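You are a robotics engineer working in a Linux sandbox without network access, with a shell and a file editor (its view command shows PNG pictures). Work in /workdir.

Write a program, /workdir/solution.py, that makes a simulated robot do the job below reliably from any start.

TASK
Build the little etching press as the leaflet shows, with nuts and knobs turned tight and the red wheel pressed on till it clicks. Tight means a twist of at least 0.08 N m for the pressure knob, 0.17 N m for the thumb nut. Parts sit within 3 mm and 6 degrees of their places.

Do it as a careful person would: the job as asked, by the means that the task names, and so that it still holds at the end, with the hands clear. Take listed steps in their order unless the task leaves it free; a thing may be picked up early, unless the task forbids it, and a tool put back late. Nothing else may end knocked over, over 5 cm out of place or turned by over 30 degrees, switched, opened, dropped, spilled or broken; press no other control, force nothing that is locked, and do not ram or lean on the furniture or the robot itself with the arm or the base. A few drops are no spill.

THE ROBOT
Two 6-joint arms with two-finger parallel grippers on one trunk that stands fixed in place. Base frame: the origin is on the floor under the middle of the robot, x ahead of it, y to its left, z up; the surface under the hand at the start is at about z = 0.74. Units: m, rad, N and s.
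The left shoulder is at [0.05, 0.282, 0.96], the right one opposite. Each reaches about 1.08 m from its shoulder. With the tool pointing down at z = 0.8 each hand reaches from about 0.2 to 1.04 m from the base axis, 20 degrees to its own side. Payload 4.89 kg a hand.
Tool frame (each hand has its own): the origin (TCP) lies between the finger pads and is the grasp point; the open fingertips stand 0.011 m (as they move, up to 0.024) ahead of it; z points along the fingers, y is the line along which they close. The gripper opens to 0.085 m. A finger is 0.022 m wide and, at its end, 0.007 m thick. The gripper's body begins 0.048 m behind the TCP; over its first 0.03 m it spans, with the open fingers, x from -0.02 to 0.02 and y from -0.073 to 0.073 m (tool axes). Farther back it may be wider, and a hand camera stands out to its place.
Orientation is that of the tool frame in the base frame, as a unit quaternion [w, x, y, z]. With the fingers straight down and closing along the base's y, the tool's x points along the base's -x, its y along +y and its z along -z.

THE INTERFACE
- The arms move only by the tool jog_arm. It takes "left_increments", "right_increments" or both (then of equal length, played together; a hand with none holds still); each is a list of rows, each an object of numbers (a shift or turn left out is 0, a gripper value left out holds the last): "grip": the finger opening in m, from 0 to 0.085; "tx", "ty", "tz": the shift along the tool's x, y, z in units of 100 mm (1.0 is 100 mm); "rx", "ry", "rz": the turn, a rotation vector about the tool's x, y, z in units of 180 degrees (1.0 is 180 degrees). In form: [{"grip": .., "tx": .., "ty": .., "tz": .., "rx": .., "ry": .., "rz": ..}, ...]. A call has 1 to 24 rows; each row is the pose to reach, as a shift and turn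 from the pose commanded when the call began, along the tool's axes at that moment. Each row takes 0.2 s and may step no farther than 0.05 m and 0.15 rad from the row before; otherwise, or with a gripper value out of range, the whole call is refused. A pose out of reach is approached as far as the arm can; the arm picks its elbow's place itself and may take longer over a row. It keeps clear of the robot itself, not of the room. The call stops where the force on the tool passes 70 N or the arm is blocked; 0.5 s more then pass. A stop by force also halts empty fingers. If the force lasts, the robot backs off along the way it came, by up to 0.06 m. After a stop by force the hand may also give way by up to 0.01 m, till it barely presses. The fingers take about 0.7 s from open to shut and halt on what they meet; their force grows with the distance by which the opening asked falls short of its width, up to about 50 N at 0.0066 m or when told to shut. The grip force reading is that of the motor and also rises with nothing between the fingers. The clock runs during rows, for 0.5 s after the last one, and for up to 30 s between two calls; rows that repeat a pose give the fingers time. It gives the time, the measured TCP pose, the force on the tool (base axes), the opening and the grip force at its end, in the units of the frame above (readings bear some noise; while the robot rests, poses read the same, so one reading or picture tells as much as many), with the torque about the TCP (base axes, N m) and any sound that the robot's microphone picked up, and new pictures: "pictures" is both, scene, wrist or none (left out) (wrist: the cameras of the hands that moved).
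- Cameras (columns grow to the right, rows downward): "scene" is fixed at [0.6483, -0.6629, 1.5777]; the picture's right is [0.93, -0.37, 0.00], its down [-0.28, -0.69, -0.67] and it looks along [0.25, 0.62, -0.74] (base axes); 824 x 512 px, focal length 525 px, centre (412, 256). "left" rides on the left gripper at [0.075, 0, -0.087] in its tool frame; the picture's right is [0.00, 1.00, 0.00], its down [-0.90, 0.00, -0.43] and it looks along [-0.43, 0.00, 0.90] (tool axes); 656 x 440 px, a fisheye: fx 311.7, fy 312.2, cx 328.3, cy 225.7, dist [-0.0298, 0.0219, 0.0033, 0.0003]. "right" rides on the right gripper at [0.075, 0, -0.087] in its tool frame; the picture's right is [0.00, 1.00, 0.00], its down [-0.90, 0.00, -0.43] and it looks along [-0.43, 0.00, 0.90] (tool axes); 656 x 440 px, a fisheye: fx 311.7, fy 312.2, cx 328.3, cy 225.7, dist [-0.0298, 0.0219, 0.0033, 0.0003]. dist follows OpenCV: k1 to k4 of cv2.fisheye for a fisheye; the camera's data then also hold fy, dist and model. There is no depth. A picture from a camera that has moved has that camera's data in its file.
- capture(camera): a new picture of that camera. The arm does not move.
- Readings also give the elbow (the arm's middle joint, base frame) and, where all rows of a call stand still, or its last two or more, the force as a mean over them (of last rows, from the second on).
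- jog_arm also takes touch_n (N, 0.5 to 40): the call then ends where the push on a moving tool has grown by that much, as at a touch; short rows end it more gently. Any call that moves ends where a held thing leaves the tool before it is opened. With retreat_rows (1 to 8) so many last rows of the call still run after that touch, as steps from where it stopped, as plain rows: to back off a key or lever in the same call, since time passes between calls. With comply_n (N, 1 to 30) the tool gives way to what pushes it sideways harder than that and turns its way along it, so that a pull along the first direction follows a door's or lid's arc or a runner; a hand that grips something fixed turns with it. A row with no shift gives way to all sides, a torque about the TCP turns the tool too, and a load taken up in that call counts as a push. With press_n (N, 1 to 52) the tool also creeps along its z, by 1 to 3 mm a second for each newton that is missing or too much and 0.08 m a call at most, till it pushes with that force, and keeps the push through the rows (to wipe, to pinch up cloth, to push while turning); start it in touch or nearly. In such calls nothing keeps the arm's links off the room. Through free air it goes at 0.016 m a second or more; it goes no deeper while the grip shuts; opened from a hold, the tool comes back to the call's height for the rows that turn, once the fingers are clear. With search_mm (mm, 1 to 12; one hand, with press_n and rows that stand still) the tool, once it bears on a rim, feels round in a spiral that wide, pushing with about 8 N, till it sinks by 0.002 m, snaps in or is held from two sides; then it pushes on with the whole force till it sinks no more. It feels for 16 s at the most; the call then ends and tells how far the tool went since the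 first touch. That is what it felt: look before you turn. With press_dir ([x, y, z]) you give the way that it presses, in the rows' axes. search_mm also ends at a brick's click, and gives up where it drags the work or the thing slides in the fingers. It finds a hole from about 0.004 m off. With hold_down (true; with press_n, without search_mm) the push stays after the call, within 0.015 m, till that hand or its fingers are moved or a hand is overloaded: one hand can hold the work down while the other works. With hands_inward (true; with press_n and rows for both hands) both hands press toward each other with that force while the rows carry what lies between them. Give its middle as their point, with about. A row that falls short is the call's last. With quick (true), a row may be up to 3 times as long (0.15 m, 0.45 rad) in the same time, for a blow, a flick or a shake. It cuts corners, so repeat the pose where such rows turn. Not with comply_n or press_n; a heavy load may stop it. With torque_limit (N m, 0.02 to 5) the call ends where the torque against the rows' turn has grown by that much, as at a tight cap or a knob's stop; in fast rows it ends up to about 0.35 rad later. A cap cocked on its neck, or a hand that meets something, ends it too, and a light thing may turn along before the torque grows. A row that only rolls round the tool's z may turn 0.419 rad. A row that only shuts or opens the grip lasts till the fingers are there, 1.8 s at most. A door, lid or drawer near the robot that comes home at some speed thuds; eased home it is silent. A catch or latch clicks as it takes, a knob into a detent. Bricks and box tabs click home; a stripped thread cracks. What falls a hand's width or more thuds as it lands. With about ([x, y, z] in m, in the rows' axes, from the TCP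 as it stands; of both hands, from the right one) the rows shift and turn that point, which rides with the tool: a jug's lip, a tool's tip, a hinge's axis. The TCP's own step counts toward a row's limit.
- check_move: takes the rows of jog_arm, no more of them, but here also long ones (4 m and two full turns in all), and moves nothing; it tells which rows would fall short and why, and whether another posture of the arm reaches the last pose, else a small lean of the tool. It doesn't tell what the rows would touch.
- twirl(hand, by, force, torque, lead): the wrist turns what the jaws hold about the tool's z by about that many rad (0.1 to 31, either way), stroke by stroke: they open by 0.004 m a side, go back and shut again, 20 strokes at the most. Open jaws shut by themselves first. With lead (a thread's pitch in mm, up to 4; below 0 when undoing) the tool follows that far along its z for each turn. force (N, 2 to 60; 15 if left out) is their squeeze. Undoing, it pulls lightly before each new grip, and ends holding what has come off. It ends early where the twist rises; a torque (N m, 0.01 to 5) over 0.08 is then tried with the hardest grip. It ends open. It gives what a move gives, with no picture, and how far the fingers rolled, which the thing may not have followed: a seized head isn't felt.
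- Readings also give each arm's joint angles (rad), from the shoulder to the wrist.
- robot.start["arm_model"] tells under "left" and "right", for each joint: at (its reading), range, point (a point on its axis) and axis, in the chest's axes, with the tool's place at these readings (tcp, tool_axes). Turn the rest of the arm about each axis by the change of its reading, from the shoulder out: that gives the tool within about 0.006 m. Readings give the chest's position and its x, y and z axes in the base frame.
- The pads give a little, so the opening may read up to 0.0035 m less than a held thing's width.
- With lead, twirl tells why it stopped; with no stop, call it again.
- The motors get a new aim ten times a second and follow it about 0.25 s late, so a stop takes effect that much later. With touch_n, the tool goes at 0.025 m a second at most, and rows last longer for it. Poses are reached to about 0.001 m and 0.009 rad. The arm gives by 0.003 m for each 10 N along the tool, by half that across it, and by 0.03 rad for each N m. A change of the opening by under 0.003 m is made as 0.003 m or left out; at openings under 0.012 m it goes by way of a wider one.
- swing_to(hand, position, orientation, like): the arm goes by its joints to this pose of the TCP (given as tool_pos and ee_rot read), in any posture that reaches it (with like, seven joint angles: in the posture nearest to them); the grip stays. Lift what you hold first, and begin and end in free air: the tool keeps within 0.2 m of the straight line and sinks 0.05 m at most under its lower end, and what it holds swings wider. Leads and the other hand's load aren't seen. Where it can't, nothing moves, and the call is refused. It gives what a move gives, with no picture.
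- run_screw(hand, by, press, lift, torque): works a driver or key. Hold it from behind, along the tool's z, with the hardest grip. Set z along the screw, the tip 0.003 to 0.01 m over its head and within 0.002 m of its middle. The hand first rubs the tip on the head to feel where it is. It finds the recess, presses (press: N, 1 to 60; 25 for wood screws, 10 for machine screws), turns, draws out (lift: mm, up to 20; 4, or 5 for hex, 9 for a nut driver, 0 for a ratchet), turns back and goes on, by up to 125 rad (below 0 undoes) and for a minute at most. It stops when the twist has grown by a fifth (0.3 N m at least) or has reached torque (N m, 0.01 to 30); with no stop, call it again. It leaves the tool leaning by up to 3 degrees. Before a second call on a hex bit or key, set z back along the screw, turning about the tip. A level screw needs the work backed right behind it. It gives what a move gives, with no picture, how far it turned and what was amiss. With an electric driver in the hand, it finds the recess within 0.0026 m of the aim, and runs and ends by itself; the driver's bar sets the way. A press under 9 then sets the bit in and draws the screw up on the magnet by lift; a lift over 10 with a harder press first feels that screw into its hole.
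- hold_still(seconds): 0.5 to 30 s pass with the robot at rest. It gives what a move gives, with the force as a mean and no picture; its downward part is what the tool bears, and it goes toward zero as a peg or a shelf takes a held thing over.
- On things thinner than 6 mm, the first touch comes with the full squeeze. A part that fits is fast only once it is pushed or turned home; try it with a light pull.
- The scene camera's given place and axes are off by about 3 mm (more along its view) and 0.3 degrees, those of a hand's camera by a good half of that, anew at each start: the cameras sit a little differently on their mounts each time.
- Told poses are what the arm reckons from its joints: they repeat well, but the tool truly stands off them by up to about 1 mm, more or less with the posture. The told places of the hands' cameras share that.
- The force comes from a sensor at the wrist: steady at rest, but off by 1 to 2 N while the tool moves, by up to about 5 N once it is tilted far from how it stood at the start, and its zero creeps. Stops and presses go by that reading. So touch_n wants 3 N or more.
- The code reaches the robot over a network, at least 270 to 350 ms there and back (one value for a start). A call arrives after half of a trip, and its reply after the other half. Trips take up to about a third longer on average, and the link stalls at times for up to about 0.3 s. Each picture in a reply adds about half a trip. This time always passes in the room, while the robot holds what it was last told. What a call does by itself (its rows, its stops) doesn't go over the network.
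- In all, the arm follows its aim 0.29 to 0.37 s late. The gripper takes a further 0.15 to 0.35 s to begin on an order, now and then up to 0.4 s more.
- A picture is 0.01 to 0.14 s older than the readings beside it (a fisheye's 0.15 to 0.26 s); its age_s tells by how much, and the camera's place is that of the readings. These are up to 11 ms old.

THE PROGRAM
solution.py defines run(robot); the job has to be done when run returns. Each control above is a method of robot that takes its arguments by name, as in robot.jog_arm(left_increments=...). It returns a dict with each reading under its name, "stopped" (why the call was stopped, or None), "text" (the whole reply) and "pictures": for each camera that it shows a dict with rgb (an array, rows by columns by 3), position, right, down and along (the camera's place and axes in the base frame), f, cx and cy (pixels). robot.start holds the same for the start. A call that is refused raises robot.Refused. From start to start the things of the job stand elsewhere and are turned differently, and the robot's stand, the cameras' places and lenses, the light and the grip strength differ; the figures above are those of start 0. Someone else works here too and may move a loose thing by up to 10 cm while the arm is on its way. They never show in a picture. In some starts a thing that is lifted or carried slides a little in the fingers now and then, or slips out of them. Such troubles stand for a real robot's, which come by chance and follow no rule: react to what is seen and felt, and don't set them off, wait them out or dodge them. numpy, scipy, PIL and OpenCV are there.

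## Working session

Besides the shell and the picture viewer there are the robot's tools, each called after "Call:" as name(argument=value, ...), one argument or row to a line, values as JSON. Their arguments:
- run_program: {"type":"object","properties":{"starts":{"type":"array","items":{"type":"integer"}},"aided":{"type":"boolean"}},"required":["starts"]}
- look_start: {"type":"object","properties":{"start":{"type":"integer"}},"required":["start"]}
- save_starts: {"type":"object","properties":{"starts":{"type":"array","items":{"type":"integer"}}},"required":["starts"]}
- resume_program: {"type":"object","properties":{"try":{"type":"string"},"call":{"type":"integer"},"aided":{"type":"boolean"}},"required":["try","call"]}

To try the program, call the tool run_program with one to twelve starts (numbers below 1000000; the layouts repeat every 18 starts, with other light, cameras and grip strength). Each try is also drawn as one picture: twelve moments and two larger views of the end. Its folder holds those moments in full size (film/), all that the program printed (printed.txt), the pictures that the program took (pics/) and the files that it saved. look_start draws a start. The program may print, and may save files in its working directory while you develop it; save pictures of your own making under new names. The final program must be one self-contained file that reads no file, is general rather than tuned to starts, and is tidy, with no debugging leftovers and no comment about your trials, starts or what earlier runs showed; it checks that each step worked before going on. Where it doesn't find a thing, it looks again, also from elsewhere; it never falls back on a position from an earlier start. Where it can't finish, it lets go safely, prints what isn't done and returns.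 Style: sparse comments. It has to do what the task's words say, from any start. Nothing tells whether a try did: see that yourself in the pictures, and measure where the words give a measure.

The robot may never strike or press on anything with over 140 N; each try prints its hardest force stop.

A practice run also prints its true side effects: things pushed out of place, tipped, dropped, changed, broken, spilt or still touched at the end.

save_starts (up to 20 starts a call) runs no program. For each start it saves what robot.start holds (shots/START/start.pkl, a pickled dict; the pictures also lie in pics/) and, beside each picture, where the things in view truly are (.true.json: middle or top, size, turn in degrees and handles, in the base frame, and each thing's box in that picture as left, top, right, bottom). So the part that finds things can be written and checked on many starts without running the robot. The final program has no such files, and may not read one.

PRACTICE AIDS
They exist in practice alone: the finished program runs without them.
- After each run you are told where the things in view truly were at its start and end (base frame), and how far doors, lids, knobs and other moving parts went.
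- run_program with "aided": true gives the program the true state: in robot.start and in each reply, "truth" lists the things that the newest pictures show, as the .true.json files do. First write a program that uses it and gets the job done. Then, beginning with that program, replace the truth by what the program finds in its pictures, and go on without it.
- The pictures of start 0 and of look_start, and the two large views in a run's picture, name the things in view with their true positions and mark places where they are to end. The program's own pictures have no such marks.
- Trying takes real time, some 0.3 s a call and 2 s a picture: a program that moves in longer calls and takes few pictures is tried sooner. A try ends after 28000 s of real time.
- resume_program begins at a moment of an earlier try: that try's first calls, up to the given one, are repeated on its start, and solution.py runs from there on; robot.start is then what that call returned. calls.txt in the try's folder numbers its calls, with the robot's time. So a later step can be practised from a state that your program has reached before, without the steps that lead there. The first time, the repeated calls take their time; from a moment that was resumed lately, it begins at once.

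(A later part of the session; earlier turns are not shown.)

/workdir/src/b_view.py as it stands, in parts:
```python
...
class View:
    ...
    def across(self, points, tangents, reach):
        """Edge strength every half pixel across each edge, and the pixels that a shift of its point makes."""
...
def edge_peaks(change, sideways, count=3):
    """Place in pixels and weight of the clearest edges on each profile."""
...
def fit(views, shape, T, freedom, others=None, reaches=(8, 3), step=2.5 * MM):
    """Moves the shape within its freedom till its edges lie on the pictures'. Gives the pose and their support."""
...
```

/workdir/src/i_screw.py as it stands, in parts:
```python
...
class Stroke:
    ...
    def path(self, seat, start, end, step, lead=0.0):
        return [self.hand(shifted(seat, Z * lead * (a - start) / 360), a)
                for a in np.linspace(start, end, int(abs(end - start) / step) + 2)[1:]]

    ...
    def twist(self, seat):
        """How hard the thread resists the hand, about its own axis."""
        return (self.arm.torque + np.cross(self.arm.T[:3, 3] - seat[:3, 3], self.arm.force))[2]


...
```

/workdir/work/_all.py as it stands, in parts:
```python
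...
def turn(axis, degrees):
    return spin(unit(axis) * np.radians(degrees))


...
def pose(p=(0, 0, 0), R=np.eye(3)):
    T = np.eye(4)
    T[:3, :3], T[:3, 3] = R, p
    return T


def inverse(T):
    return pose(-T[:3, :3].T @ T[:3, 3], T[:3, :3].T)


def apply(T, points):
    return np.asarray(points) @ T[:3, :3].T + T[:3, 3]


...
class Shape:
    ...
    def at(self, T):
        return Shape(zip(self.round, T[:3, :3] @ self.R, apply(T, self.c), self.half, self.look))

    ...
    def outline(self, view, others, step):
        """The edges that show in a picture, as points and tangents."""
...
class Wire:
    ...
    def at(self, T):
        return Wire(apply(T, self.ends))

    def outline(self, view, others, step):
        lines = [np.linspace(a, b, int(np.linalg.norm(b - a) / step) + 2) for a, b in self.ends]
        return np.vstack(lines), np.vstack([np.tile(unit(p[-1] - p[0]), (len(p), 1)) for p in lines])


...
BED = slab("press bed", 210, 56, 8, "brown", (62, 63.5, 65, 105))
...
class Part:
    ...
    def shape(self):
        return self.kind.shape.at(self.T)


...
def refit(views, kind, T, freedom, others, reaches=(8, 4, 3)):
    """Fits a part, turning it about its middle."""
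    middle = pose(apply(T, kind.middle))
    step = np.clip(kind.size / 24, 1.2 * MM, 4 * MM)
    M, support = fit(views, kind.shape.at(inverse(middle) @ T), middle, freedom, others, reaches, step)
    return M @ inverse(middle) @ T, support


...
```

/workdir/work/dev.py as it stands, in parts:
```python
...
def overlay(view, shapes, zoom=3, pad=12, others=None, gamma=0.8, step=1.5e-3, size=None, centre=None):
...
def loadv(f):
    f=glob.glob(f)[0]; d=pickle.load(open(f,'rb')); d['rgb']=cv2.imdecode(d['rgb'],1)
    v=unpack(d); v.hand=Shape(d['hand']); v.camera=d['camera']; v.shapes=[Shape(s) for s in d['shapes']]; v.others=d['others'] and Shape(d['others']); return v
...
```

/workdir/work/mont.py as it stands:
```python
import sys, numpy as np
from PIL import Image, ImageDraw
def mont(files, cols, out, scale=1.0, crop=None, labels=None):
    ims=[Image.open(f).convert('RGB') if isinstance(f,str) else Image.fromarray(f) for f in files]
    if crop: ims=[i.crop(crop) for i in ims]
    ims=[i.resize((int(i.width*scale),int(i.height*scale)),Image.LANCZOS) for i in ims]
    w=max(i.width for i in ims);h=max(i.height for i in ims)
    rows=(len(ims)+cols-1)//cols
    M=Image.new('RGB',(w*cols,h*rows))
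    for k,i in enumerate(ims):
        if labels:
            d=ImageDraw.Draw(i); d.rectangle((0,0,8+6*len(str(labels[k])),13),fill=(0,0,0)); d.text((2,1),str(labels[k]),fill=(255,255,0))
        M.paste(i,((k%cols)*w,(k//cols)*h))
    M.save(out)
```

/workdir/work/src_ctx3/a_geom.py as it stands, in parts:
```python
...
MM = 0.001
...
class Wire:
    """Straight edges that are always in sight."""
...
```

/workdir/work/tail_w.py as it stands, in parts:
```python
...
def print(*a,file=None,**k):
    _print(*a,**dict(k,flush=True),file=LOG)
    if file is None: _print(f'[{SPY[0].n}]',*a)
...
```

View /tmp/m.png

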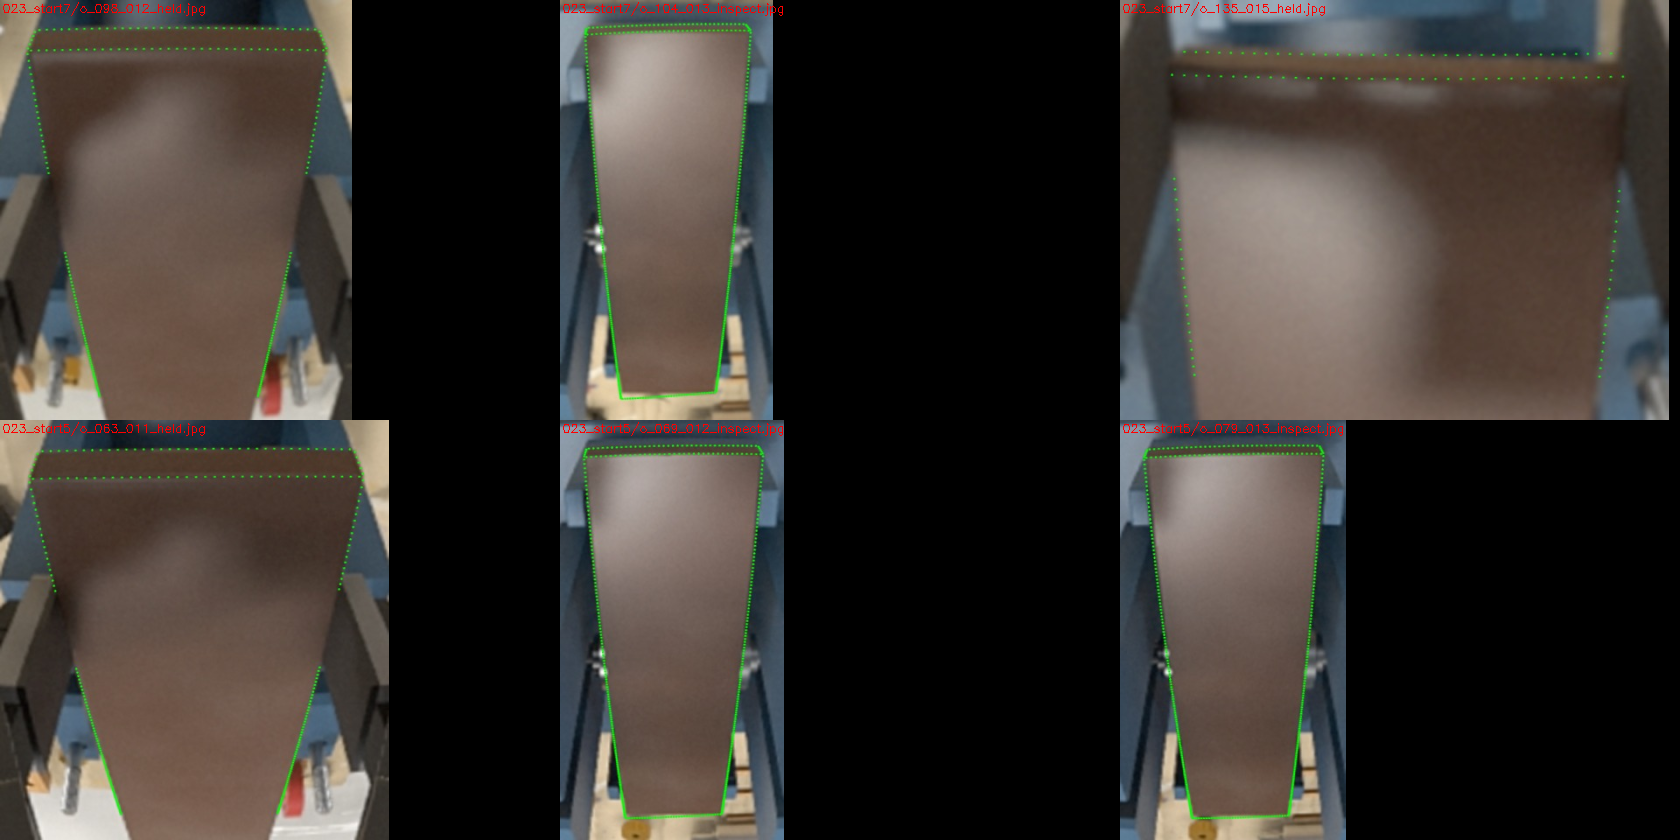

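```bash
cd /workdir; cat work/dev.py; cat src/b_view.py; grep -n "def refit" -A14 src/f_find.py
```

```text
import sys, json, glob, os, pickle, time
sys.path.insert(0,'/workdir/work')
from PIL import Image
from mont import mont
def _src(skip=()):
    return ''.join(open(f).read() for f in sorted(glob.glob('/workdir/src/[a-y]_*.py')))
open('/workdir/work/_all.py','w').write(_src())
from _all import *
import _all
np.set_printoptions(precision=2,suppress=True,linewidth=170)
def pic(p):
    p=p.replace('.png','')
    d=json.load(open(p+'.json')); d['rgb']=np.array(Image.open(p+'.png').convert('RGB')); return d
def lv(p): return View(pic(p))
def qpose(p,q): return pose(p,Rotation.from_quat(np.roll(q,-1)).as_matrix())
def overlay(view, shapes, zoom=3, pad=12, others=None, gamma=0.8, step=1.5e-3, size=None, centre=None):
    pts=[view.project(s.outline(view,others,step)[0]) for s in shapes]
    allp=np.vstack(pts)
    if not len(allp): allp=np.array([[0,0],[655,439.]])
    lo=np.maximum(allp.min(0)-pad,0).astype(int); hi=np.minimum(allp.max(0)+pad,view.rgb.shape[1::-1]).astype(int)
    if size: zoom=min(size[0]/(hi-lo)[0],size[1]/(hi-lo)[1])
    im=(255*(view.rgb[lo[1]:hi[1],lo[0]:hi[0]]/255)**gamma).astype(np.uint8)
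    im=cv2.resize(im,None,fx=zoom,fy=zoom,interpolation=cv2.INTER_CUBIC)
    for k,p in enumerate(pts):
        for u in (p-lo+0.5)*zoom-0.5: cv2.circle(im,(int(u[0]*16),int(u[1]*16)),14,[(0,255,0),(255,0,255),(0,255,255),(255,0,0)][k%4],-1,cv2.LINE_AA,4)
    return im

def ray(v,uv):
    uv=np.asarray(uv,float); q=(uv-v.centre)/v.focal
    r=np.linalg.norm(q,axis=-1,keepdims=True)+1e-12; t=r.copy()
    if v.lens is None: t=np.arctan(r)
    else:
        for _ in range(8): t=r/v.bend(t)
    return np.concatenate([q/r*np.sin(t),np.cos(t)],-1)@v.T[:3,:3].T
def on_plane(v,uv,k,val):
    d=ray(v,uv); return v.eye+d*((val-v.eye[k])/d[...,k])[...,None]
_K={}
def cal(run,hand,start):
    key=(run,hand)
    if key not in _K:
        s=pickle.load(open(f'/workdir/shots/{start}/start.pkl','rb'))
        H=qpose(s[hand+'_tool_pos'],s[hand+'_ee_rot'])
        v=View(s['pictures'][hand]).moved(inverse(H))
        C,sup=mount_error([v])
        _K[key]=(v.T,inverse(C)@v.T)
        print('cal',hand,C[:3,3]*1000,sup)
    return _K[key]
def cv(run,n,hand,start=0):
    told,true=cal(run,hand,start)
    v=lv(f'/workdir/runs/{run}/pics/{n:03d}_{hand}')
    H=v.T@inverse(told); v.T=H@true; v.H=H
    return v
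def grid(v,o,ex,ey,x0,x1,y0,y1,res,step=5,gain=1.3):
    o=np.asarray(o,float)*MM
    a,b=np.meshgrid(np.arange(x0,x1,res),np.arange(y1,y0,-res))
    m=v.project(o+(a[...,None]*np.asarray(ex)+b[...,None]*np.asarray(ey))*MM).astype(np.float32)
    im=np.clip(cv2.remap(v.rgb,m[...,0],m[...,1],cv2.INTER_CUBIC),0,255)
    im=(255*(im/255.)**(1/gain)).astype(np.uint8); ov=im.copy()
    for x in np.arange(np.ceil(x0/step)*step,x1,step):
        u=int(round((x-x0)/res)); cv2.line(ov,(u,0),(u,im.shape[0]),(0,255,255),1)
        if round(x/step)%2==0: cv2.putText(im,'%d'%round(x),(u+1,im.shape[0]-3),0,0.35,(255,0,0),1)
    for y in np.arange(np.ceil(y0/step)*step,y1,step):
        u=int(round((y1-y)/res)); cv2.line(ov,(0,u),(im.shape[1],u),(0,255,255),1)
        if round(y/step)%2==0: cv2.putText(im,'%d'%round(y),(1,u-1),0,0.35,(255,0,0),1)
    return cv2.addWeighted(im,0.75,ov,0.25,0)
def unpack(d):
    v=object.__new__(View); v.T,v.tool,v.focal,v.centre,v.lens=d['T'],d['tool'],d['focal'],d['centre'],d['lens']
    v.rgb=d['rgb']; v.soft=cv2.GaussianBlur(v.rgb.astype(np.uint16)*256,(0,0),0.7); v.hand=hand_at(d.get('width',0.085))[0].at(v.tool); return v
def survey(run): return [unpack(d) for d in pickle.load(open(glob.glob(f'/workdir/runs/{run:03d}_*/survey.pkl')[0],'rb'))]
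def loadv(f):
    f=glob.glob(f)[0]; d=pickle.load(open(f,'rb')); d['rgb']=cv2.imdecode(d['rgb'],1)
    v=unpack(d); v.hand=Shape(d['hand']); v.camera=d['camera']; v.shapes=[Shape(s) for s in d['shapes']]; v.others=d['others'] and Shape(d['others']); return v
def loadsv(f):
    out=[]
    for d in pickle.load(open(glob.glob(f)[0],'rb')):
        d['rgb']=cv2.imdecode(d['rgb'],1); v=unpack(d); v.camera=d['camera']; out.append(v)
    return out
KN={k.name:k for k in (FRAME,DRIVE_ROLLER,TOP_ROLLER,BED,GREY_FELT,CREAM_FELT,BLOCK,BAR,NUT,KNOB,WHEEL)}
def loadst(f):
    d=pickle.load(open(glob.glob(f)[0],'rb')); b=object.__new__(Bench); b.P,b.B,b.parts=d['P'],d['B'],[]
    for n,v in d['parts']:
        p=Part(KN[n],None); p.__dict__.update(v); b.parts.append(p)
    return b
_all.note=lambda *w,**k: print(*[f'{x:.2f}' if isinstance(x,(float,np.floating)) else x for x in w])


# ---------------------------------------------------------------- cameras

class View:
    """A picture with its camera's pose and lens."""

    def __init__(self, picture):
        u, _, vt = np.linalg.svd(np.array([picture["right"], picture["down"], picture["along"]], float).T)
        self.T = pose(picture["position"], u @ vt)
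        self.focal = np.array([picture["f"], picture.get("fy", picture["f"])], float)
        self.centre = np.array([picture["cx"], picture["cy"]], float)
        self.lens = np.array(picture["dist"], float) if picture.get("model") == "fisheye" else None
        self.rgb = picture["rgb"]
        self.soft = cv2.GaussianBlur(self.rgb.astype(np.uint16) * 256, (0, 0), 0.7)
        self.hand = None

    def moved(self, T):
        other = object.__new__(View)
        other.__dict__.update(self.__dict__)
        other.T = T @ self.T
        other.hand = self.hand and self.hand.at(T)
        return other

    @property
    def eye(self):
        return self.T[:3, 3]

    def bend(self, theta):
        t, k = theta * theta, self.lens
        return 1 + t * (k[0] + t * (k[1] + t * (k[2] + t * k[3])))

    def project(self, points):
        q = (points - self.eye) @ self.T[:3, :3]
        if self.lens is None:
            return q[..., :2] / np.maximum(q[..., 2:], 1e-6) * self.focal + self.centre
        r = np.hypot(q[..., :1], q[..., 1:2]) + 1e-12
        theta = np.arctan2(r, q[..., 2:])
        return q[..., :2] / r * theta * self.bend(theta) * self.focal + self.centre

    def inside(self, uv, margin=4):
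        rows, columns = self.rgb.shape[:2]
        ok = (uv > margin).all(-1) & (uv < [columns - 1 - margin, rows - 1 - margin]).all(-1)
        return ok if self.lens is None else ok & (np.linalg.norm((uv - self.centre) / self.focal, axis=-1) < 1.0)

    def colours(self, uv):
        flat = uv.reshape(-1, 2).astype(np.float32)
        padded = np.resize(flat, (len(flat) // 512 + 1, 512, 2))
        found = cv2.remap(self.soft, padded, None, cv2.INTER_LINEAR, borderMode=cv2.BORDER_REPLICATE)
        return found.reshape(-1, 3)[:len(flat)].reshape(uv.shape[:-1] + (3,)) / np.float32(256)

    def rays(self, uv):
        q = (uv - self.centre) / self.focal
        theta = r = np.linalg.norm(q, axis=-1, keepdims=True) + 1e-12
        for _ in range(6):
            theta = np.arctan(r) if self.lens is None else r / self.bend(theta)
        return np.concatenate([q / r * np.sin(theta), np.cos(theta)], -1) @ self.T[:3, :3].T

    def open_sight(self):
        """Which pixels show something other than the hand, at a quarter of the picture's size."""
        rows, columns = self.rgb.shape[:2]
        uv = np.stack(np.meshgrid(np.arange(1.5, columns, 4), np.arange(1.5, rows, 4)), -1)
        clear = self.inside(uv)
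        if self.hand:
            clear[clear] = self.hand.cast(self.eye, self.rays(uv[clear]))[0] > 8
        return cv2.erode(clear.astype(np.uint8), np.ones((3, 3), np.uint8)) > 0

    def shows(self, uv):
        cell = np.clip(uv / 4, 0, np.array(self.open_sight.shape[::-1]) - 1).astype(int)
        return self.inside(uv) & self.open_sight[cell[..., 1], cell[..., 0]]

    def across(self, points, tangents, reach):
        """Edge strength every half pixel across each edge, and the pixels that a shift of its point makes."""
        uv = self.project(points)
        along = unit(self.project(points + tangents * 1e-5) - uv)
        normal = along[:, ::-1] * [1, -1]
        line = uv[:, None] + normal[:, None] * np.arange(-reach - 1, reach + 1.1, 0.5)[:, None]
        left, mid, right = (self.colours(line + along[:, None] * k) for k in (-1.5, 0, 1.5))
        mean = (left + mid + right) / 3
        change = np.linalg.norm(mean[:, 3:-1] - mean[:, 1:-3], axis=2)
        sideways = np.linalg.norm(right - left, axis=2)[:, 2:-2] / 3
        slope = np.stack([((self.project(points + axis * 1e-5) - uv) * normal).sum(1) for axis in np.eye(3)], 1)
        return change, sideways, slope / 1e-5


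def edge_peaks(change, sideways, count=3):
    """Place in pixels and weight of the clearest edges on each profile."""
    before, mid, after = change[:, :-2], change[:, 1:-1], change[:, 2:]
    clear = np.maximum(mid - 1.5 * sideways[:, 1:-1] - 1, 0) * ((mid > before) & (mid >= after))
    place = np.arange(mid.shape[1]) - (mid.shape[1] - 1) / 2
    place = (place + (before - after) / (2 * np.minimum(before + after - 2 * mid, -1e-6))) / 2
    best = np.argsort(-clear, axis=1)[:, :count]
    clear = np.take_along_axis(clear, best, 1)
    return np.clip(np.take_along_axis(place, best, 1), -99, 99), clear / (clear + 6)


def twist(shift=(), about=(), mm=1.0, degrees=1.0):
    """Rows of the ways a thing may be off: along and about the given axes, each by its usual amount."""
    rows = [np.r_[a * MM * mm, 0, 0, 0] for a in shift] + [np.r_[0, 0, 0, a * np.radians(degrees)] for a in about]
    return np.array(rows)


def nudge(T, motion):
    return pose(T[:3, 3] + motion[:3], spin(motion[3:]) @ T[:3, :3])


def measure(views, shape, T, others, reach, step):
    """For all edge points: profiles, and pixels per unit of motion of the shape."""
    placed, found = shape.at(T), []
    for view in views:
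        points, tangents = placed.outline(view, others, step)
        if len(points):
            change, sideways, slope = view.across(points, tangents, reach)
            found.append((change, sideways, np.hstack([slope, np.cross(points - T[:3, 3], slope)])))
    return [np.vstack(a) for a in zip(*found)]


def fit(views, shape, T, freedom, others=None, reaches=(8, 3), step=2.5 * MM):
    """Moves the shape within its freedom till its edges lie on the pictures'. Gives the pose and their support."""
    total, support = np.zeros(len(freedom)), 0.0
    draws = np.random.default_rng(0).normal(size=(1500, len(freedom)))
    for reach in reaches:
        found = measure(views, shape, T, others, reach, step)
        if not found or len(found[0]) < 12:
            return T, 0.0
        change, sideways, J = found[0], found[1], found[2] @ freedom.T
        place, weight = edge_peaks(change, sideways)
        x = np.zeros(len(freedom))
        if reach > 4:
            grid = np.arange(-reach - 1, reach + 1.1, 0.5)
            field = (weight[..., None] * np.exp(-(grid - place[..., None]) ** 2 / 3)).max(1)
            scale = np.minimum(1, 0.4 * reach / (np.sqrt((J ** 2).mean(0)) + 1e-9))
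            for shrink in (1, 0.35):
                tries = np.vstack([x, x + draws * scale * shrink])
                cells = (np.rint((some @ J.T + reach + 1) * 2).astype(int) for some in np.array_split(tries, 10))
                score = np.hstack([field[np.arange(len(J)), np.clip(c, 0, len(grid) - 1)].sum(1) for c in cells])
                x = tries[(score - ((tries + total) ** 2).sum(1)).argmax()]
        for sigma in (1.6, 1.3, 1.0, 0.8, 0.7, 0.7, 0.6, 0.6):
            share = weight * np.exp(-(place - (J @ x)[:, None]) ** 2 / (2 * sigma ** 2))
            trust = share / (share.sum(1, keepdims=True) + 0.15) * weight / 2
            x = np.linalg.solve((J.T * trust.sum(1)) @ J + np.eye(len(x)), J.T @ (trust * place).sum(1) - total)
        support = float((weight * np.exp(-(place - (J @ x)[:, None]) ** 2 / 2)).max(1).mean())
        total += x
        T = nudge(T, x @ freedom)
    return T, support
167:def refit(views, kind, T, freedom, others, reaches=(8, 4, 3)):
168-    """Fits a part, turning it about its middle."""
169-    middle = pose(apply(T, kind.middle))
170-    step = np.clip(kind.size / 24, 1.2 * MM, 4 * MM)
171-    M, support = fit(views, kind.shape.at(inverse(middle) @ T), middle, freedom, others, reaches, step)
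172-    return M @ inverse(middle) @ T, support
173-
174-
175-def judge(views, part, others, B):
176-    """How well the edges bear a part out, whether its colours do, and how much speaks for it in all."""
177-    shape, looks, tints = part.shape, [], []
178-    points = apply(part.T, part.kind.skin[::len(part.kind.skin) // 500 + 1]) * 0.85 + part.middle * 0.15
179-    for view in views:
180-        rays, uv = unit(points - view.eye), view.project(points)
181-        depth, solid, _ = shape.cast(view.eye, rays)
```

```bash
cd /workdir; for r in runs/02[01]_start*; do echo "== $r $(awk '/\] step 3$/{p=1} /\] step 4$/{p=0} p' $r/log.txt | grep -E 'inspect|lowered' | cut -c1-110 | tr '\n' '|')"; done; cat work/t_rol.py | head -40
```

```text
== runs/020_start0 [70 252s] lowered None [ 0.07 -0.59 -2.03] [ 0.4 -2.8  3.6] [ 0.11 -0.04 -0.06]|[73 257s] inspect 0.59 [ 0.24 -0.77  0.  ] 0.15|
== runs/020_start21 [85 312s] lowered the force on the tool changed by as much [0.6  0.05 0.06] [-1.1 -0.4  0.1] [ 0.14 -0.14  0.0|[88 315s] inspect 0.65 [0.86 0.42 0.  ] 0.18|
== runs/021_start1 [71 246s] lowered the force on the tool changed by as much [-0.34 -0.03  4.09] [0.6 0.7 1.5] [-0.06  0.08  0.0|[72 248s] lowered the force on the tool changed by as much [-0.34 -0.03  3.79] [0.7 0.7 0.7] [-0.08  0.05  0.0|[74 255s] lowered None [ 1.56  2.27 -1.21] [0.5 1.1 4.8] [0.   0.25 0.01]|[77 260s] inspect 0.52 [-0.01  1.57  0.  ] 0.07|[83 274s] lowered None [0.33 0.17 0.  ] [0.5 0.7 6. ] [-0.38  0.01 -0.05]|[86 279s] inspect 0.52 [-0.68  0.13  0.  ] 0.30|
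== runs/021_start10 [70 233s] lowered None [-0.3   0.37 -0.87] [-1.4  1.1  5.2] [0.25 0.13 0.07]|[73 238s] inspect 0.48 [-0.52 -0.59  0.  ] 0.10|
== runs/021_start11 [99 350s] lowered the force on the tool changed by as much [ 0.8  -0.1   4.33] [-0.4 -0.5  1.4] [ 0.19 -0.06 -|[100 352s] lowered the force on the tool changed by as much [ 0.8  -0.2   4.13] [-0.5 -0.4  1.2] [ 0.09 -0.12 |[102 358s] lowered None [-0.3  -1.4  -0.97] [-0.6 -1.   5.5] [ 0.24 -0.05 -0.02]|[105 363s] inspect 0.48 [0.09 0.69 0.  ] 0.08|
== runs/021_start13 
== runs/021_start2 
== runs/021_start30 [70 231s] lowered the force on the tool changed by as much [0.84 0.19 4.71] [-0.1  0.6  1. ] [ 0.08 -0.07  0.0|[71 233s] lowered the force on the tool changed by as much [0.64 0.29 4.71] [0.1 0.3 1. ] [ 0.11 -0.06  0.  ]|[73 244s] lowered None [-2.46  0.19 -0.19] [-0.1  1.3  5.1] [-0.17  0.21 -0.05]|[76 248s] inspect 0.61 [-1.17  1.02  0.  ] 0.02|[82 262s] lowered the force on the tool changed by as much [0.56 0.41 5.2 ] [-0.2  0.4  1. ] [ 0.11 -0.06  0.0|[83 263s] lowered the force on the tool changed by as much [0.56 0.21 5.2 ] [-0.6 -0.3  1.4] [ 0.12 -0.14  0.0|[85 270s] lowered None [-1.84 -0.49 -0.3 ] [-1.5 -0.4  7. ] [ 0.18 -0.16  0.02]|[88 275s] inspect 0.56 [-0.03 -0.7   0.  ] 0.14|
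== runs/021_start4 [73 246s] lowered the force on the tool changed by as much [-0.24  0.67  4.92] [ 0.7 -0.2  0.2] [ 0.11  0.13 -|[74 247s] lowered the force on the tool changed by as much [-0.14  0.77  4.92] [0.7 0.1 0.8] [ 0.11  0.11 -0.0|[76 260s] lowered None [ 3.86 -1.73 -0.18] [ 0.6 -1.2  4.7] [0.14 0.19 0.01]|[79 264s] inspect 0.64 [ 0.9 -2.4  0. ] 0.04|[85 279s] lowered the force on the tool changed by as much [-0.25 -0.11  5.1 ] [ 0.5  0.1 -0.2] [0.04 0.12 0.0|[86 280s] lowered the force on the tool changed by as much [-0.15 -0.01  5.1 ] [0.5 0.2 0.3] [ 0.03  0.1  -0.0|[88 288s] lowered None [ 3.35  0.89 -0.1 ] [-0.6  0.2  6.4] [0.16 0.24 0.02]|[91 292s] inspect 0.59 [-0.02  0.48  0.  ] 0.64|
== runs/021_start5 [71 225s] lowered the force on the tool changed by as much [0.48 0.22 3.56] [0.3 0.8 0.8] [ 0.02  0.1  -0.04]|[72 227s] lowered the force on the tool changed by as much [0.38 0.32 3.56] [ 0.2 -0.3  0.9] [0.15 0.06 0.02]|[74 232s] lowered None [ 0.88  0.22 -1.64] [-1.   0.5  4.3] [ 0.1  -0.06 -0.01]|[77 236s] inspect 0.49 [-0.59  1.23  0.  ] 0.42|[83 249s] lowered the force on the tool changed by as much [-0.23 -0.58  5.1 ] [1.2 0.  0.3] [0.14 0.18 0.01]|[84 251s] lowered the force on the tool changed by as much [-0.33 -0.48  5.1 ] [1.  0.2 0.8] [ 0.16  0.17 -0.0|[86 256s] lowered None [ 1.47 -2.18 -0.2 ] [ 1.8 -1.1  5.2] [-0.01  0.14  0.06]|[89 260s] inspect 0.48 [-0.52 -2.04  0.  ] 0.28|[95 273s] lowered the force on the tool changed by as much [0.76 0.15 4.6 ] [ 1.6 -1.1 -1. ] [0.18 0.01 0.23]|[96 274s] lowered None [ 0.86 -0.25  0.1 ] [ 1.6 -0.4  6. ] [ 0.21 -0.16  0.18]|[99 278s] inspect 0.49 [-1.11 -0.46  0.  ] 0.08|
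== runs/021_start6 
== runs/021_start7 [70 227s] lowered the force on the tool changed by as much [0.58 0.02 4.15] [ 0.6 -0.1  0.8] [ 0.12  0.06 -0.0|[71 229s] lowered the force on the tool changed by as much [-0.02  0.22  3.95] [ 0.5 -0.2  0.8] [ 0.16  0.06 -|[73 235s] lowered None [-1.12 -0.88 -1.15] [-1.7  0.7  6.9] [-0.32  0.01 -0.19]|[76 239s] inspect 0.58 [ 0.18 -2.54  0.  ] 0.21|[83 254s] lowered None [-0.26 -0.05  0.8 ] [-1.2  0.9  9.1] [-0.3   0.18 -0.12]|[86 259s] inspect 0.61 [0.24 0.23 0.  ] 0.40|
== runs/021_start8 
== runs/021_start9 [84 301s] lowered the force on the tool changed by as much [ 0.95 -0.1   2.84] [ 1.  -1.   0.6] [ 0.24  0.03 -|[87 305s] inspect 0.64 [1.98 0.37 0.  ] 0.49|[93 319s] lowered None [ 0.31  0.17 -0.  ] [ 1.3 -1.1  5.4] [ 0.23  0.29 -0.03]|[96 323s] inspect 0.61 [ 1.18 -0.23  0.  ] 0.38|
from t_pl import *
i=int(sys.argv[1]); b=setup(i); B=Builder(b)
for st in STEPS[:2]:
    p=b.loose(FRAME)[0]; p.T=b.P@st.home; p.built=True
for st,kind in ((STEPS[2],DRIVE_ROLLER),):
  part=b.loose(kind)[0]; room=b.room(part)
  grips,widths,base=grips_of(kind)
  for arm in b.arms:
    res={}
    for name,stop in (('pick',pickup(part)),('seat',st.stop(b.P))):
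        hands,cost=stop.costs(arm,room,grips,widths)
        for g in range(len(grips)):
            ks=np.nonzero(np.isfinite(cost[g]))[0]
            if len(ks):
                ok=[k for k in ks if stop.opening(room,hands[g,k],widths[g])]
                G=grips[g]; lean=round(np.degrees(np.arctan2(G[0,2],-G[2,2])))
                if abs(lean)<=90:
                    key=(lean,'cam+' if G[0,0]>0 else 'cam-')
                    res.setdefault(key,{}).setdefault(name,set()).add((round((G[:3,3]+G[:3,2]*(tip_of(.032)-0.0065))[0]*1e3/2)*2,bool(ok)))
    for key in sorted(res): print(arm.name,key,{n:sorted({a for a,ok in v if ok}) for n,v in res[key].items()})
```

```bash
cd /workdir; ls runs/021_start1 | grep -v -E "^(o_|v_|st_)" ; export OMP_NUM_THREADS=1 OPENBLAS_NUM_THREADS=1; cat > work/t_roll.py <<'E'
from dev import *
import re
fs=[]
for r in sorted(glob.glob('/workdir/runs/02[0-3]_start*')):
    if not os.path.exists(r+'/log.txt'): continue
    for f in sorted(glob.glob(r+'/v_*_inspect.pkl')):
        v=loadv(f)
        s=v.shapes[0].solids
        if len(s)==1 and s[0][4]=='brown': fs.append((f,v))
ims=[]
for f,v in fs:
    _,R,c,h,_=v.shapes[0].solids[0]
    yaw=np.degrees(np.arctan2(R[1,0],R[0,0]))
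    T=pose(c-Z*0.004,turn(Z,yaw))
    out=[]
    for roll in (0,5.6,-5.6):
        S=T@pose(Z*0.00275*(roll!=0),turn(Y,roll))
        S2,sup=refit([v],BED,S,twist((X,Y),(Z,),2,1.5),v.others,(6,4,3))
        sh=BED.shape.at(S2)
        pts,tan=sh.outline(v,v.others,1e-3)
        end=np.abs(tan@S2[:3,0])>0.9
        ch,sd,_=v.across(pts[end],tan[end],3); pl,w=edge_peaks(ch,sd)
        e=(w*np.exp(-pl**2/2)).max(1)
        loc=apply(inverse(S2),pts[end])
        out.append('%.2f (%.2f %.2f)'%(sup,e[loc[:,1]>0].mean(),e[loc[:,1]<0].mean()))
    print(f[14:38],out)
    ims.append(overlay(v,[BED.shape.at(T)],size=(300,420),step=1)[...,::-1])
W=np.zeros((2*430,170*((len(ims)+1)//2),3),np.uint8)
for k,im in enumerate(ims):
    im=im[:430,:170]; r,c=divmod(k,(len(ims)+1)//2); W[r*430:r*430+im.shape[0],c*170:c*170+im.shape[1]]=im
    cv2.putText(W,fs[k][0][15:33].replace('start','s').replace('/v',''),(c*170,r*430+200),0,0.5,(0,0,255),1)
cv2.imwrite('/tmp/m.png',W)
E
cd work; python3 t_roll.py
```

```text
calls.txt
film
film.png
log.txt
pics
printed.txt
solution.py
survey_020.pkl
survey_166.pkl
020_start0/v_073_012_ins ['0.58 (nan 0.87)', '0.49 (nan 0.69)', '0.51 (nan 0.66)']/workdir/work/t_roll.py:25: RuntimeWarning: Mean of empty slice.
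  out.append('%.2f (%.2f %.2f)'%(sup,e[loc[:,1]>0].mean(),e[loc[:,1]<0].mean()))
numpy/_core/_methods.py:144: RuntimeWarning: invalid value encountered in scalar divide
  ret = ret.dtype.type(ret / rcount)
Traceback (most recent call last):
  File "/workdir/work/t_roll.py", line 27, in <module>
    ims.append(overlay(v,[BED.shape.at(T)],size=(300,420),step=1)[...,::-1])
               ~~~~~~~^^^^^^^^^^^^^^^^^^^^^^^^^^^^^^^^^^^^^^^^^^^
  File "/workdir/work/dev.py", line 17, in overlay
    pts=[view.project(s.outline(view,others,step)[0]) for s in shapes]
                      ~~~~~~~~~^^^^^^^^^^^^^^^^^^
  File "/workdir/work/_all.py", line 178, in outline
    points, tangents = self.edges(eye, step)
                       ~~~~~~~~~~^^^^^^^^^^^
  File "/workdir/work/_all.py", line 165, in edges
    return np.vstack(points), np.vstack(tangents)
           ~~~~~~~~~^^^^^^^^
ValueError: need at least one array to concatenate
```

View /tmp/m.png

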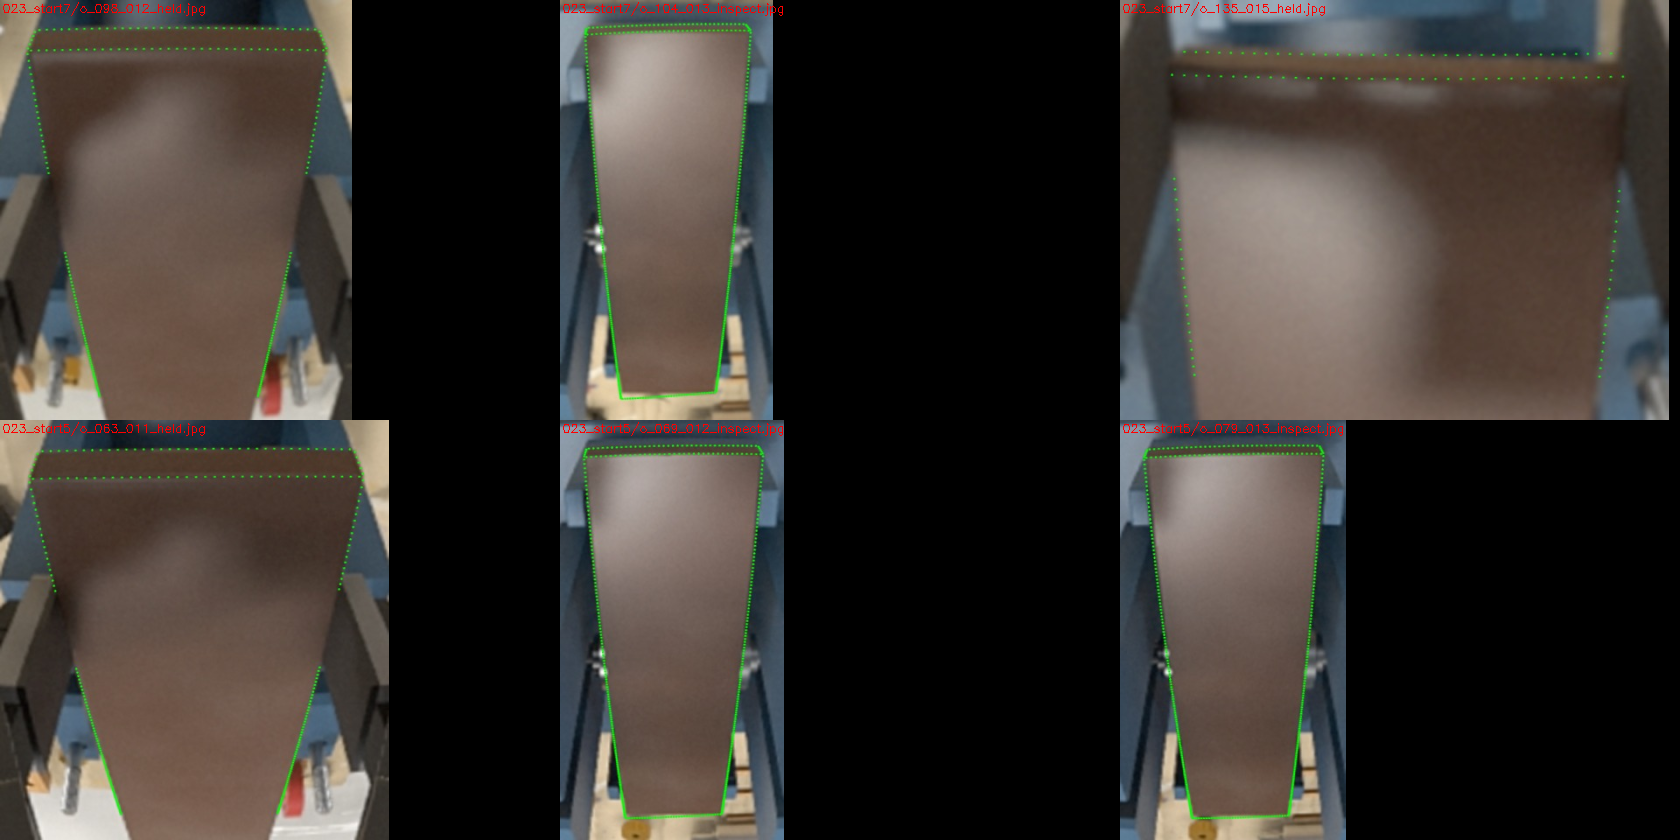

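```bash
cd /workdir/work; export OMP_NUM_THREADS=1 OPENBLAS_NUM_THREADS=1; sed -i 's/size=(300,420),step=1)/size=(170,420),step=6e-3)/' t_roll.py; python3 t_roll.py 2>/dev/null
```

```text
020_start0/v_073_012_ins ['0.58 (nan 0.87)', '0.49 (nan 0.69)', '0.51 (nan 0.66)']
020_start21/v_088_014_in ['0.63 (nan 0.88)', '0.50 (nan 0.61)', '0.49 (nan 0.61)']
021_start1/v_077_012_ins ['0.50 (0.58 0.49)', '0.37 (0.43 0.06)', '0.39 (0.41 0.14)']
021_start1/v_086_013_ins ['0.52 (0.58 0.40)', '0.41 (0.53 0.10)', '0.39 (0.41 0.12)']
021_start10/v_073_012_in ['0.46 (0.55 0.27)', '0.37 (0.49 0.04)', '0.35 (0.38 0.10)']
021_start11/v_105_013_in ['0.47 (0.56 0.22)', '0.36 (0.44 0.07)', '0.38 (0.46 0.09)']
021_start30/v_076_012_in ['0.58 (0.65 0.56)', '0.44 (0.51 0.09)', '0.44 (0.43 0.18)']
021_start30/v_088_013_in ['0.53 (0.63 0.48)', '0.44 (0.55 0.10)', '0.39 (0.44 0.19)']
021_start4/v_079_012_ins ['0.63 (nan 0.85)', '0.45 (nan 0.53)', '0.51 (nan 0.73)']
021_start4/v_091_013_ins ['0.58 (nan 0.85)', '0.47 (nan 0.55)', '0.47 (nan 0.67)']
021_start5/v_077_012_ins ['0.47 (0.63 0.19)', '0.38 (0.54 0.04)', '0.37 (0.46 0.11)']
021_start5/v_089_013_ins ['0.48 (0.63 0.13)', '0.39 (0.47 0.03)', '0.41 (0.49 0.12)']
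021_start5/v_099_014_ins ['0.47 (0.59 0.16)', '0.39 (0.51 0.10)', '0.34 (0.36 0.05)']
021_start7/v_076_012_ins ['0.58 (nan 0.84)', '0.46 (nan 0.69)', '0.46 (nan 0.62)']
021_start7/v_086_013_ins ['0.60 (nan 0.63)', '0.53 (nan 0.83)', '0.45 (nan 0.35)']
021_start9/v_087_014_ins ['0.63 (nan 0.62)', '0.55 (nan 0.85)', '0.50 (nan 0.34)']
021_start9/v_096_015_ins ['0.61 (nan 0.58)', '0.54 (nan 0.85)', '0.47 (nan 0.34)']
023_start4/v_071_012_ins ['0.55 (nan 0.85)', '0.50 (nan 0.53)', '0.49 (nan 0.59)']
023_start5/v_069_012_ins ['0.54 (0.62 0.39)', '0.43 (0.43 0.11)', '0.44 (0.47 0.11)']
023_start5/v_079_013_ins ['0.54 (0.60 0.50)', '0.41 (0.52 0.13)', '0.41 (0.45 0.10)']
023_start7/v_104_013_ins ['0.45 (0.45 0.33)', '0.38 (0.44 0.17)', '0.40 (0.41 0.26)']
023_start7/v_141_016_ins ['0.56 (nan 0.45)', '0.49 (nan 0.41)', '0.52 (nan 0.48)']
```

View /tmp/m.png

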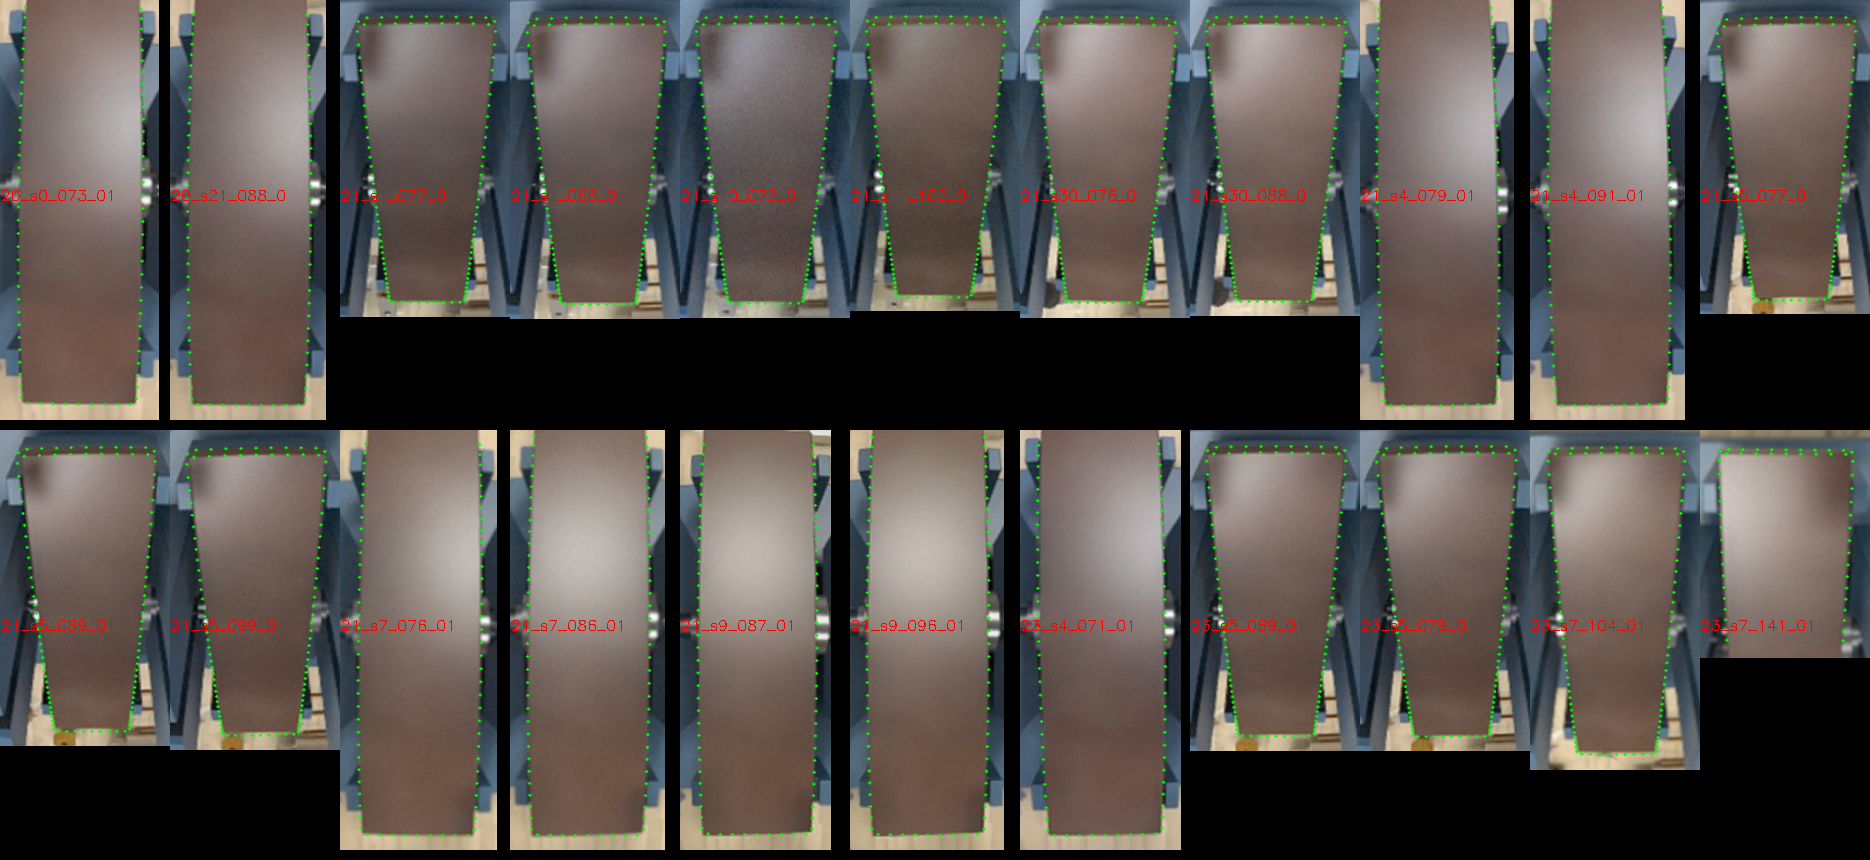

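```bash
cd /workdir; sed -n 1,213p src/a_geom.py | grep -n "class Wire" -A22; cat work/ed.py; cat > work/t_roll2.py <<'E'
from dev import *
ENDS=Wire(np.array([[(-26,y,8),(26,y,8)] for y in (-105,105)])*MM)
for r in sorted(glob.glob('/workdir/runs/02[0-3]_start*')):
    for f in sorted(glob.glob(r+'/v_*_inspect.pkl')):
        v=loadv(f); s=v.shapes[0].solids
        if not(len(s)==1 and s[0][4]=='brown'): continue
        _,R,c,h,_=s[0]
        T=pose(c-Z*0.004,turn(Z,np.degrees(np.arctan2(R[1,0],R[0,0]))))
        T,sup=refit([v],BED,T,twist((X,Y),(Z,),2,1.5),v.others,(6,4,3))
        o=[fit([v],ENDS,T@pose(Z*0.00275*(roll!=0),turn(Y,roll)),twist((Y,Z),(),2),v.others,(5,3),1*MM)[1] for roll in (0,5.6,-5.6)]
        print(f[14:38],np.array(o),'%.2f'%(max(o[1:])-o[0]))
E
cd work; export OMP_NUM_THREADS=1 OPENBLAS_NUM_THREADS=1; python3 t_roll2.py
```

```text
202:class Wire:
203-    """Straight edges that are always in sight."""
204-
205-    def __init__(self, ends):
206-        self.ends = np.asarray(ends, float)
207-
208-    def at(self, T):
209-        return Wire(apply(T, self.ends))
210-
211-    def outline(self, view, others, step):
212-        lines = [np.linspace(a, b, int(np.linalg.norm(b - a) / step) + 2) for a, b in self.ends]
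213-        return np.vstack(lines), np.vstack([np.tile(unit(p[-1] - p[0]), (len(p), 1)) for p in lines])
def sub(f,a,b,n=1):
    f='/workdir/'+f; s=open(f).read(); assert s.count(a)>=1,(f,a); open(f,'w').write(s.replace(a,b) if n==0 else s.replace(a,b,n))
def cut(f,a,b,new):
    f='/workdir/'+f; s=open(f).read(); i=s.index(a); j=s.index(b,i) if b else len(s); open(f,'w').write(s[:i]+new+s[j:])
020_start0/v_073_012_ins [0.45 0.33 0.33] -0.12
020_start21/v_088_014_in [0.45 0.32 0.32] -0.13
021_start1/v_077_012_ins [0.78 0.56 0.45] -0.22
021_start1/v_086_013_ins [0.83 0.54 0.52] -0.29
021_start10/v_073_012_in [0.74 0.53 0.45] -0.21
021_start11/v_105_013_in [0.73 0.48 0.45] -0.25
021_start30/v_076_012_in [0.81 0.53 0.52] -0.28
021_start30/v_088_013_in [0.79 0.56 0.48] -0.23
021_start4/v_079_012_ins [0.44 0.28 0.36] -0.08
021_start4/v_091_013_ins [0.44 0.28 0.36] -0.08
021_start5/v_077_012_ins [0.76 0.54 0.51] -0.23
021_start5/v_089_013_ins [0.68 0.5  0.34] -0.18
021_start5/v_099_014_ins [0.79 0.54 0.5 ] -0.25
021_start7/v_076_012_ins [0.44 0.34 0.29] -0.10
021_start7/v_086_013_ins [0.33 0.43 0.19] 0.11
021_start9/v_087_014_ins [0.41 0.52 0.27] 0.11
021_start9/v_096_015_ins [0.31 0.44 0.19] 0.13
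023_start4/v_071_012_ins [0.44 0.28 0.31] -0.12
023_start5/v_069_012_ins [0.77 0.58 0.48] -0.20
023_start5/v_079_013_ins [0.75 0.56 0.5 ] -0.18
023_start7/v_104_013_ins [0.72 0.54 0.45] -0.19
023_start7/v_141_016_ins [0.29 0.27 0.3 ] 0.01
```

```bash
cd /workdir; awk '/step 17/{f=1} f{print}' runs/023_start7/log.txt | cut -c1-160; for r in 020_start0 020_start21; do awk '/step 17/{f=1} f{print}' runs/$r/log.txt | cut -c1-160; done
```

```text
[141 509s] step 17
[141 509s] plan red wheel 2.16 right [8, 8] [-7.25  0.    8.48] [70, 61]
[143 521s] hover red wheel 0.54 [ 0.33 -0.15  0.  ] 0.48
[146 528s] closed 53.50 54.00 [ 0.21  0.4  -0.07] [ 0.4  0.1 -0.5]
[149 539s] held 0.53 0.53 [-0.28  0.02 -0.31] [-0.   -0.02 -0.02]
[149 539s] press lost 0.32 0.41 [-3.21 -3.12  0.  ]
[149 539s] press 0.32 [ 0.49 -0.33 -0.11] [ 0.   -0.   -0.02] [-2.96  1.79  0.  ]
[151 545s] lowered None [1.18 0.35 0.5 ] [-6.9 -1.2  2.4] [ 0.03  0.05 -0.1 ]
[152 547s] pushed 14 [ 0.2 -0.1  0. ] [-11.   -2.1   1.4] None
[155 558s] held down [-0.27  0.07  0.28] [-7.3  1.5 31.3]
[156 560s] pushed 20 [0.7 0.2 0.2] [-21.4  -4.2   1.8] None
[157 561s] pushed 26 [0.9 0.2 0.2] [-24.6  -4.7   1.4] None
[158 563s] pushed 31 [1.4 0.6 0.2] [-30.1  -5.1   2.7] None
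[159 565s] pushed 36 [ 4.4  0.5 -0.1] [-31.3  -5.7   2.9] None
[160 566s] pushed 41 [ 7.4  1.  -0.2] [-37.5  -7.7   3. ] snap
[165 578s] press lost 0.21 0.45 [5.3 0.4 0. ]
[165 578s] inspect 0.38 [1.11 0.   0.  ] 0.00
The press is built.
cpu 174 time 589.3
[600 1987s] step 17
[600 1987s] plan red wheel 2.89 right [30, 30] [-11.4    0.     7.75] [70, 61]
[602 2001s] hover red wheel 0.73 [1.7  0.78 0.  ] 0.20
[605 2007s] closed 53.60 54.00 [-0.73 -0.31  0.41] [-0.9 -1.  -0.6]
[607 2020s] held 0.72 0.72 [-0.33  0.03 -0.74] [-0.   -1.13 -0.  ]
[607 2020s] press 0.52 [ 0.75  1.91 -1.  ] [0.08 0.01 0.09]
[609 2024s] lowered  the force on the tool changed by as muc [-12.57   0.44  -0.79] [-1.6 -1.1 -0.6] [ 0.16 -0.2   0.13]
[610 2026s] lowered  the force on the tool changed by as muc [-0.37  0.04  0.71] [-3.1 -1.6  1.9] [ 0.2  -0.14  0.14]
[611 2028s] pushed 14 [ 0.4  0.  -0.1] [-12.9  -2.1   3.3] 
[612 2030s] pushed 20 [0.4 0.3 0.1] [-19.5  -3.5   4.1] 
[613 2032s] pushed 26 [0.6 0.4 0.1] [-25.1  -3.4   4.4] 
[614 2034s] pushed 31 [2.2 0.6 0.5] [-28.8  -5.1   5.8] snap
[617 2038s] press 0.41 [ 1.2   1.95 -0.57] [ 0.1  -0.    0.01]
[617 2038s] inspect 0.41 [-0.57  0.    0.  ] 0.00
The press is built.
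cpu 163 time 2047.4
[603 1982s] step 17
[603 1982s] plan red wheel 2.90 right [30, 30] [-11.4    0.     7.75] [70, 61]
[605 1995s] hover red wheel 0.70 [1.81 1.27 0.  ] 1.24
[608 2002s] closed 53.60 54.00 [-0.6   0.21 -0.01] [ 1.5  0.4 -0.9]
[610 2014s] held 0.69 0.69 [ 0.57  0.01 -0.24] [-0.01 -1.06 -0.01]
[610 2014s] press 0.43 [ 0.86  1.64 -0.57] [0.02 0.01 0.13]
[612 2020s] lowered  the force on the tool changed by as muc [-0.61  1.29 -0.06] [-0.9  0.  -1.2] [-0.08  0.03 -0.12]
[613 2021s] pushed 14 [0.5 0.5 0. ] [-14.8  -1.5   0.4] 
[614 2023s] pushed 20 [0.7 0.6 0.1] [-19.   -1.2   0.5] 
[615 2025s] pushed 26 [1.7 0.4 0.5] [-26.1  -3.    1.9] snap
[618 2028s] press lost 0.29 0.35 [2.64 2.32 0.  ]
[618 2028s] press 0.29 [-0.25  0.59  0.7 ] [-0.03 -0.02  0.09]
[618 2028s] inspect 0.14 [-1.42  0.    0.  ] 0.00
[619 2038s] press 0.51 [2.67 2.85 0.14] [0.   0.18 0.1 ]
[619 2038s] inspect 0.48 [-4.06  0.    0.  ] 0.00
The press is built.
cpu 195 time 2046.9
```

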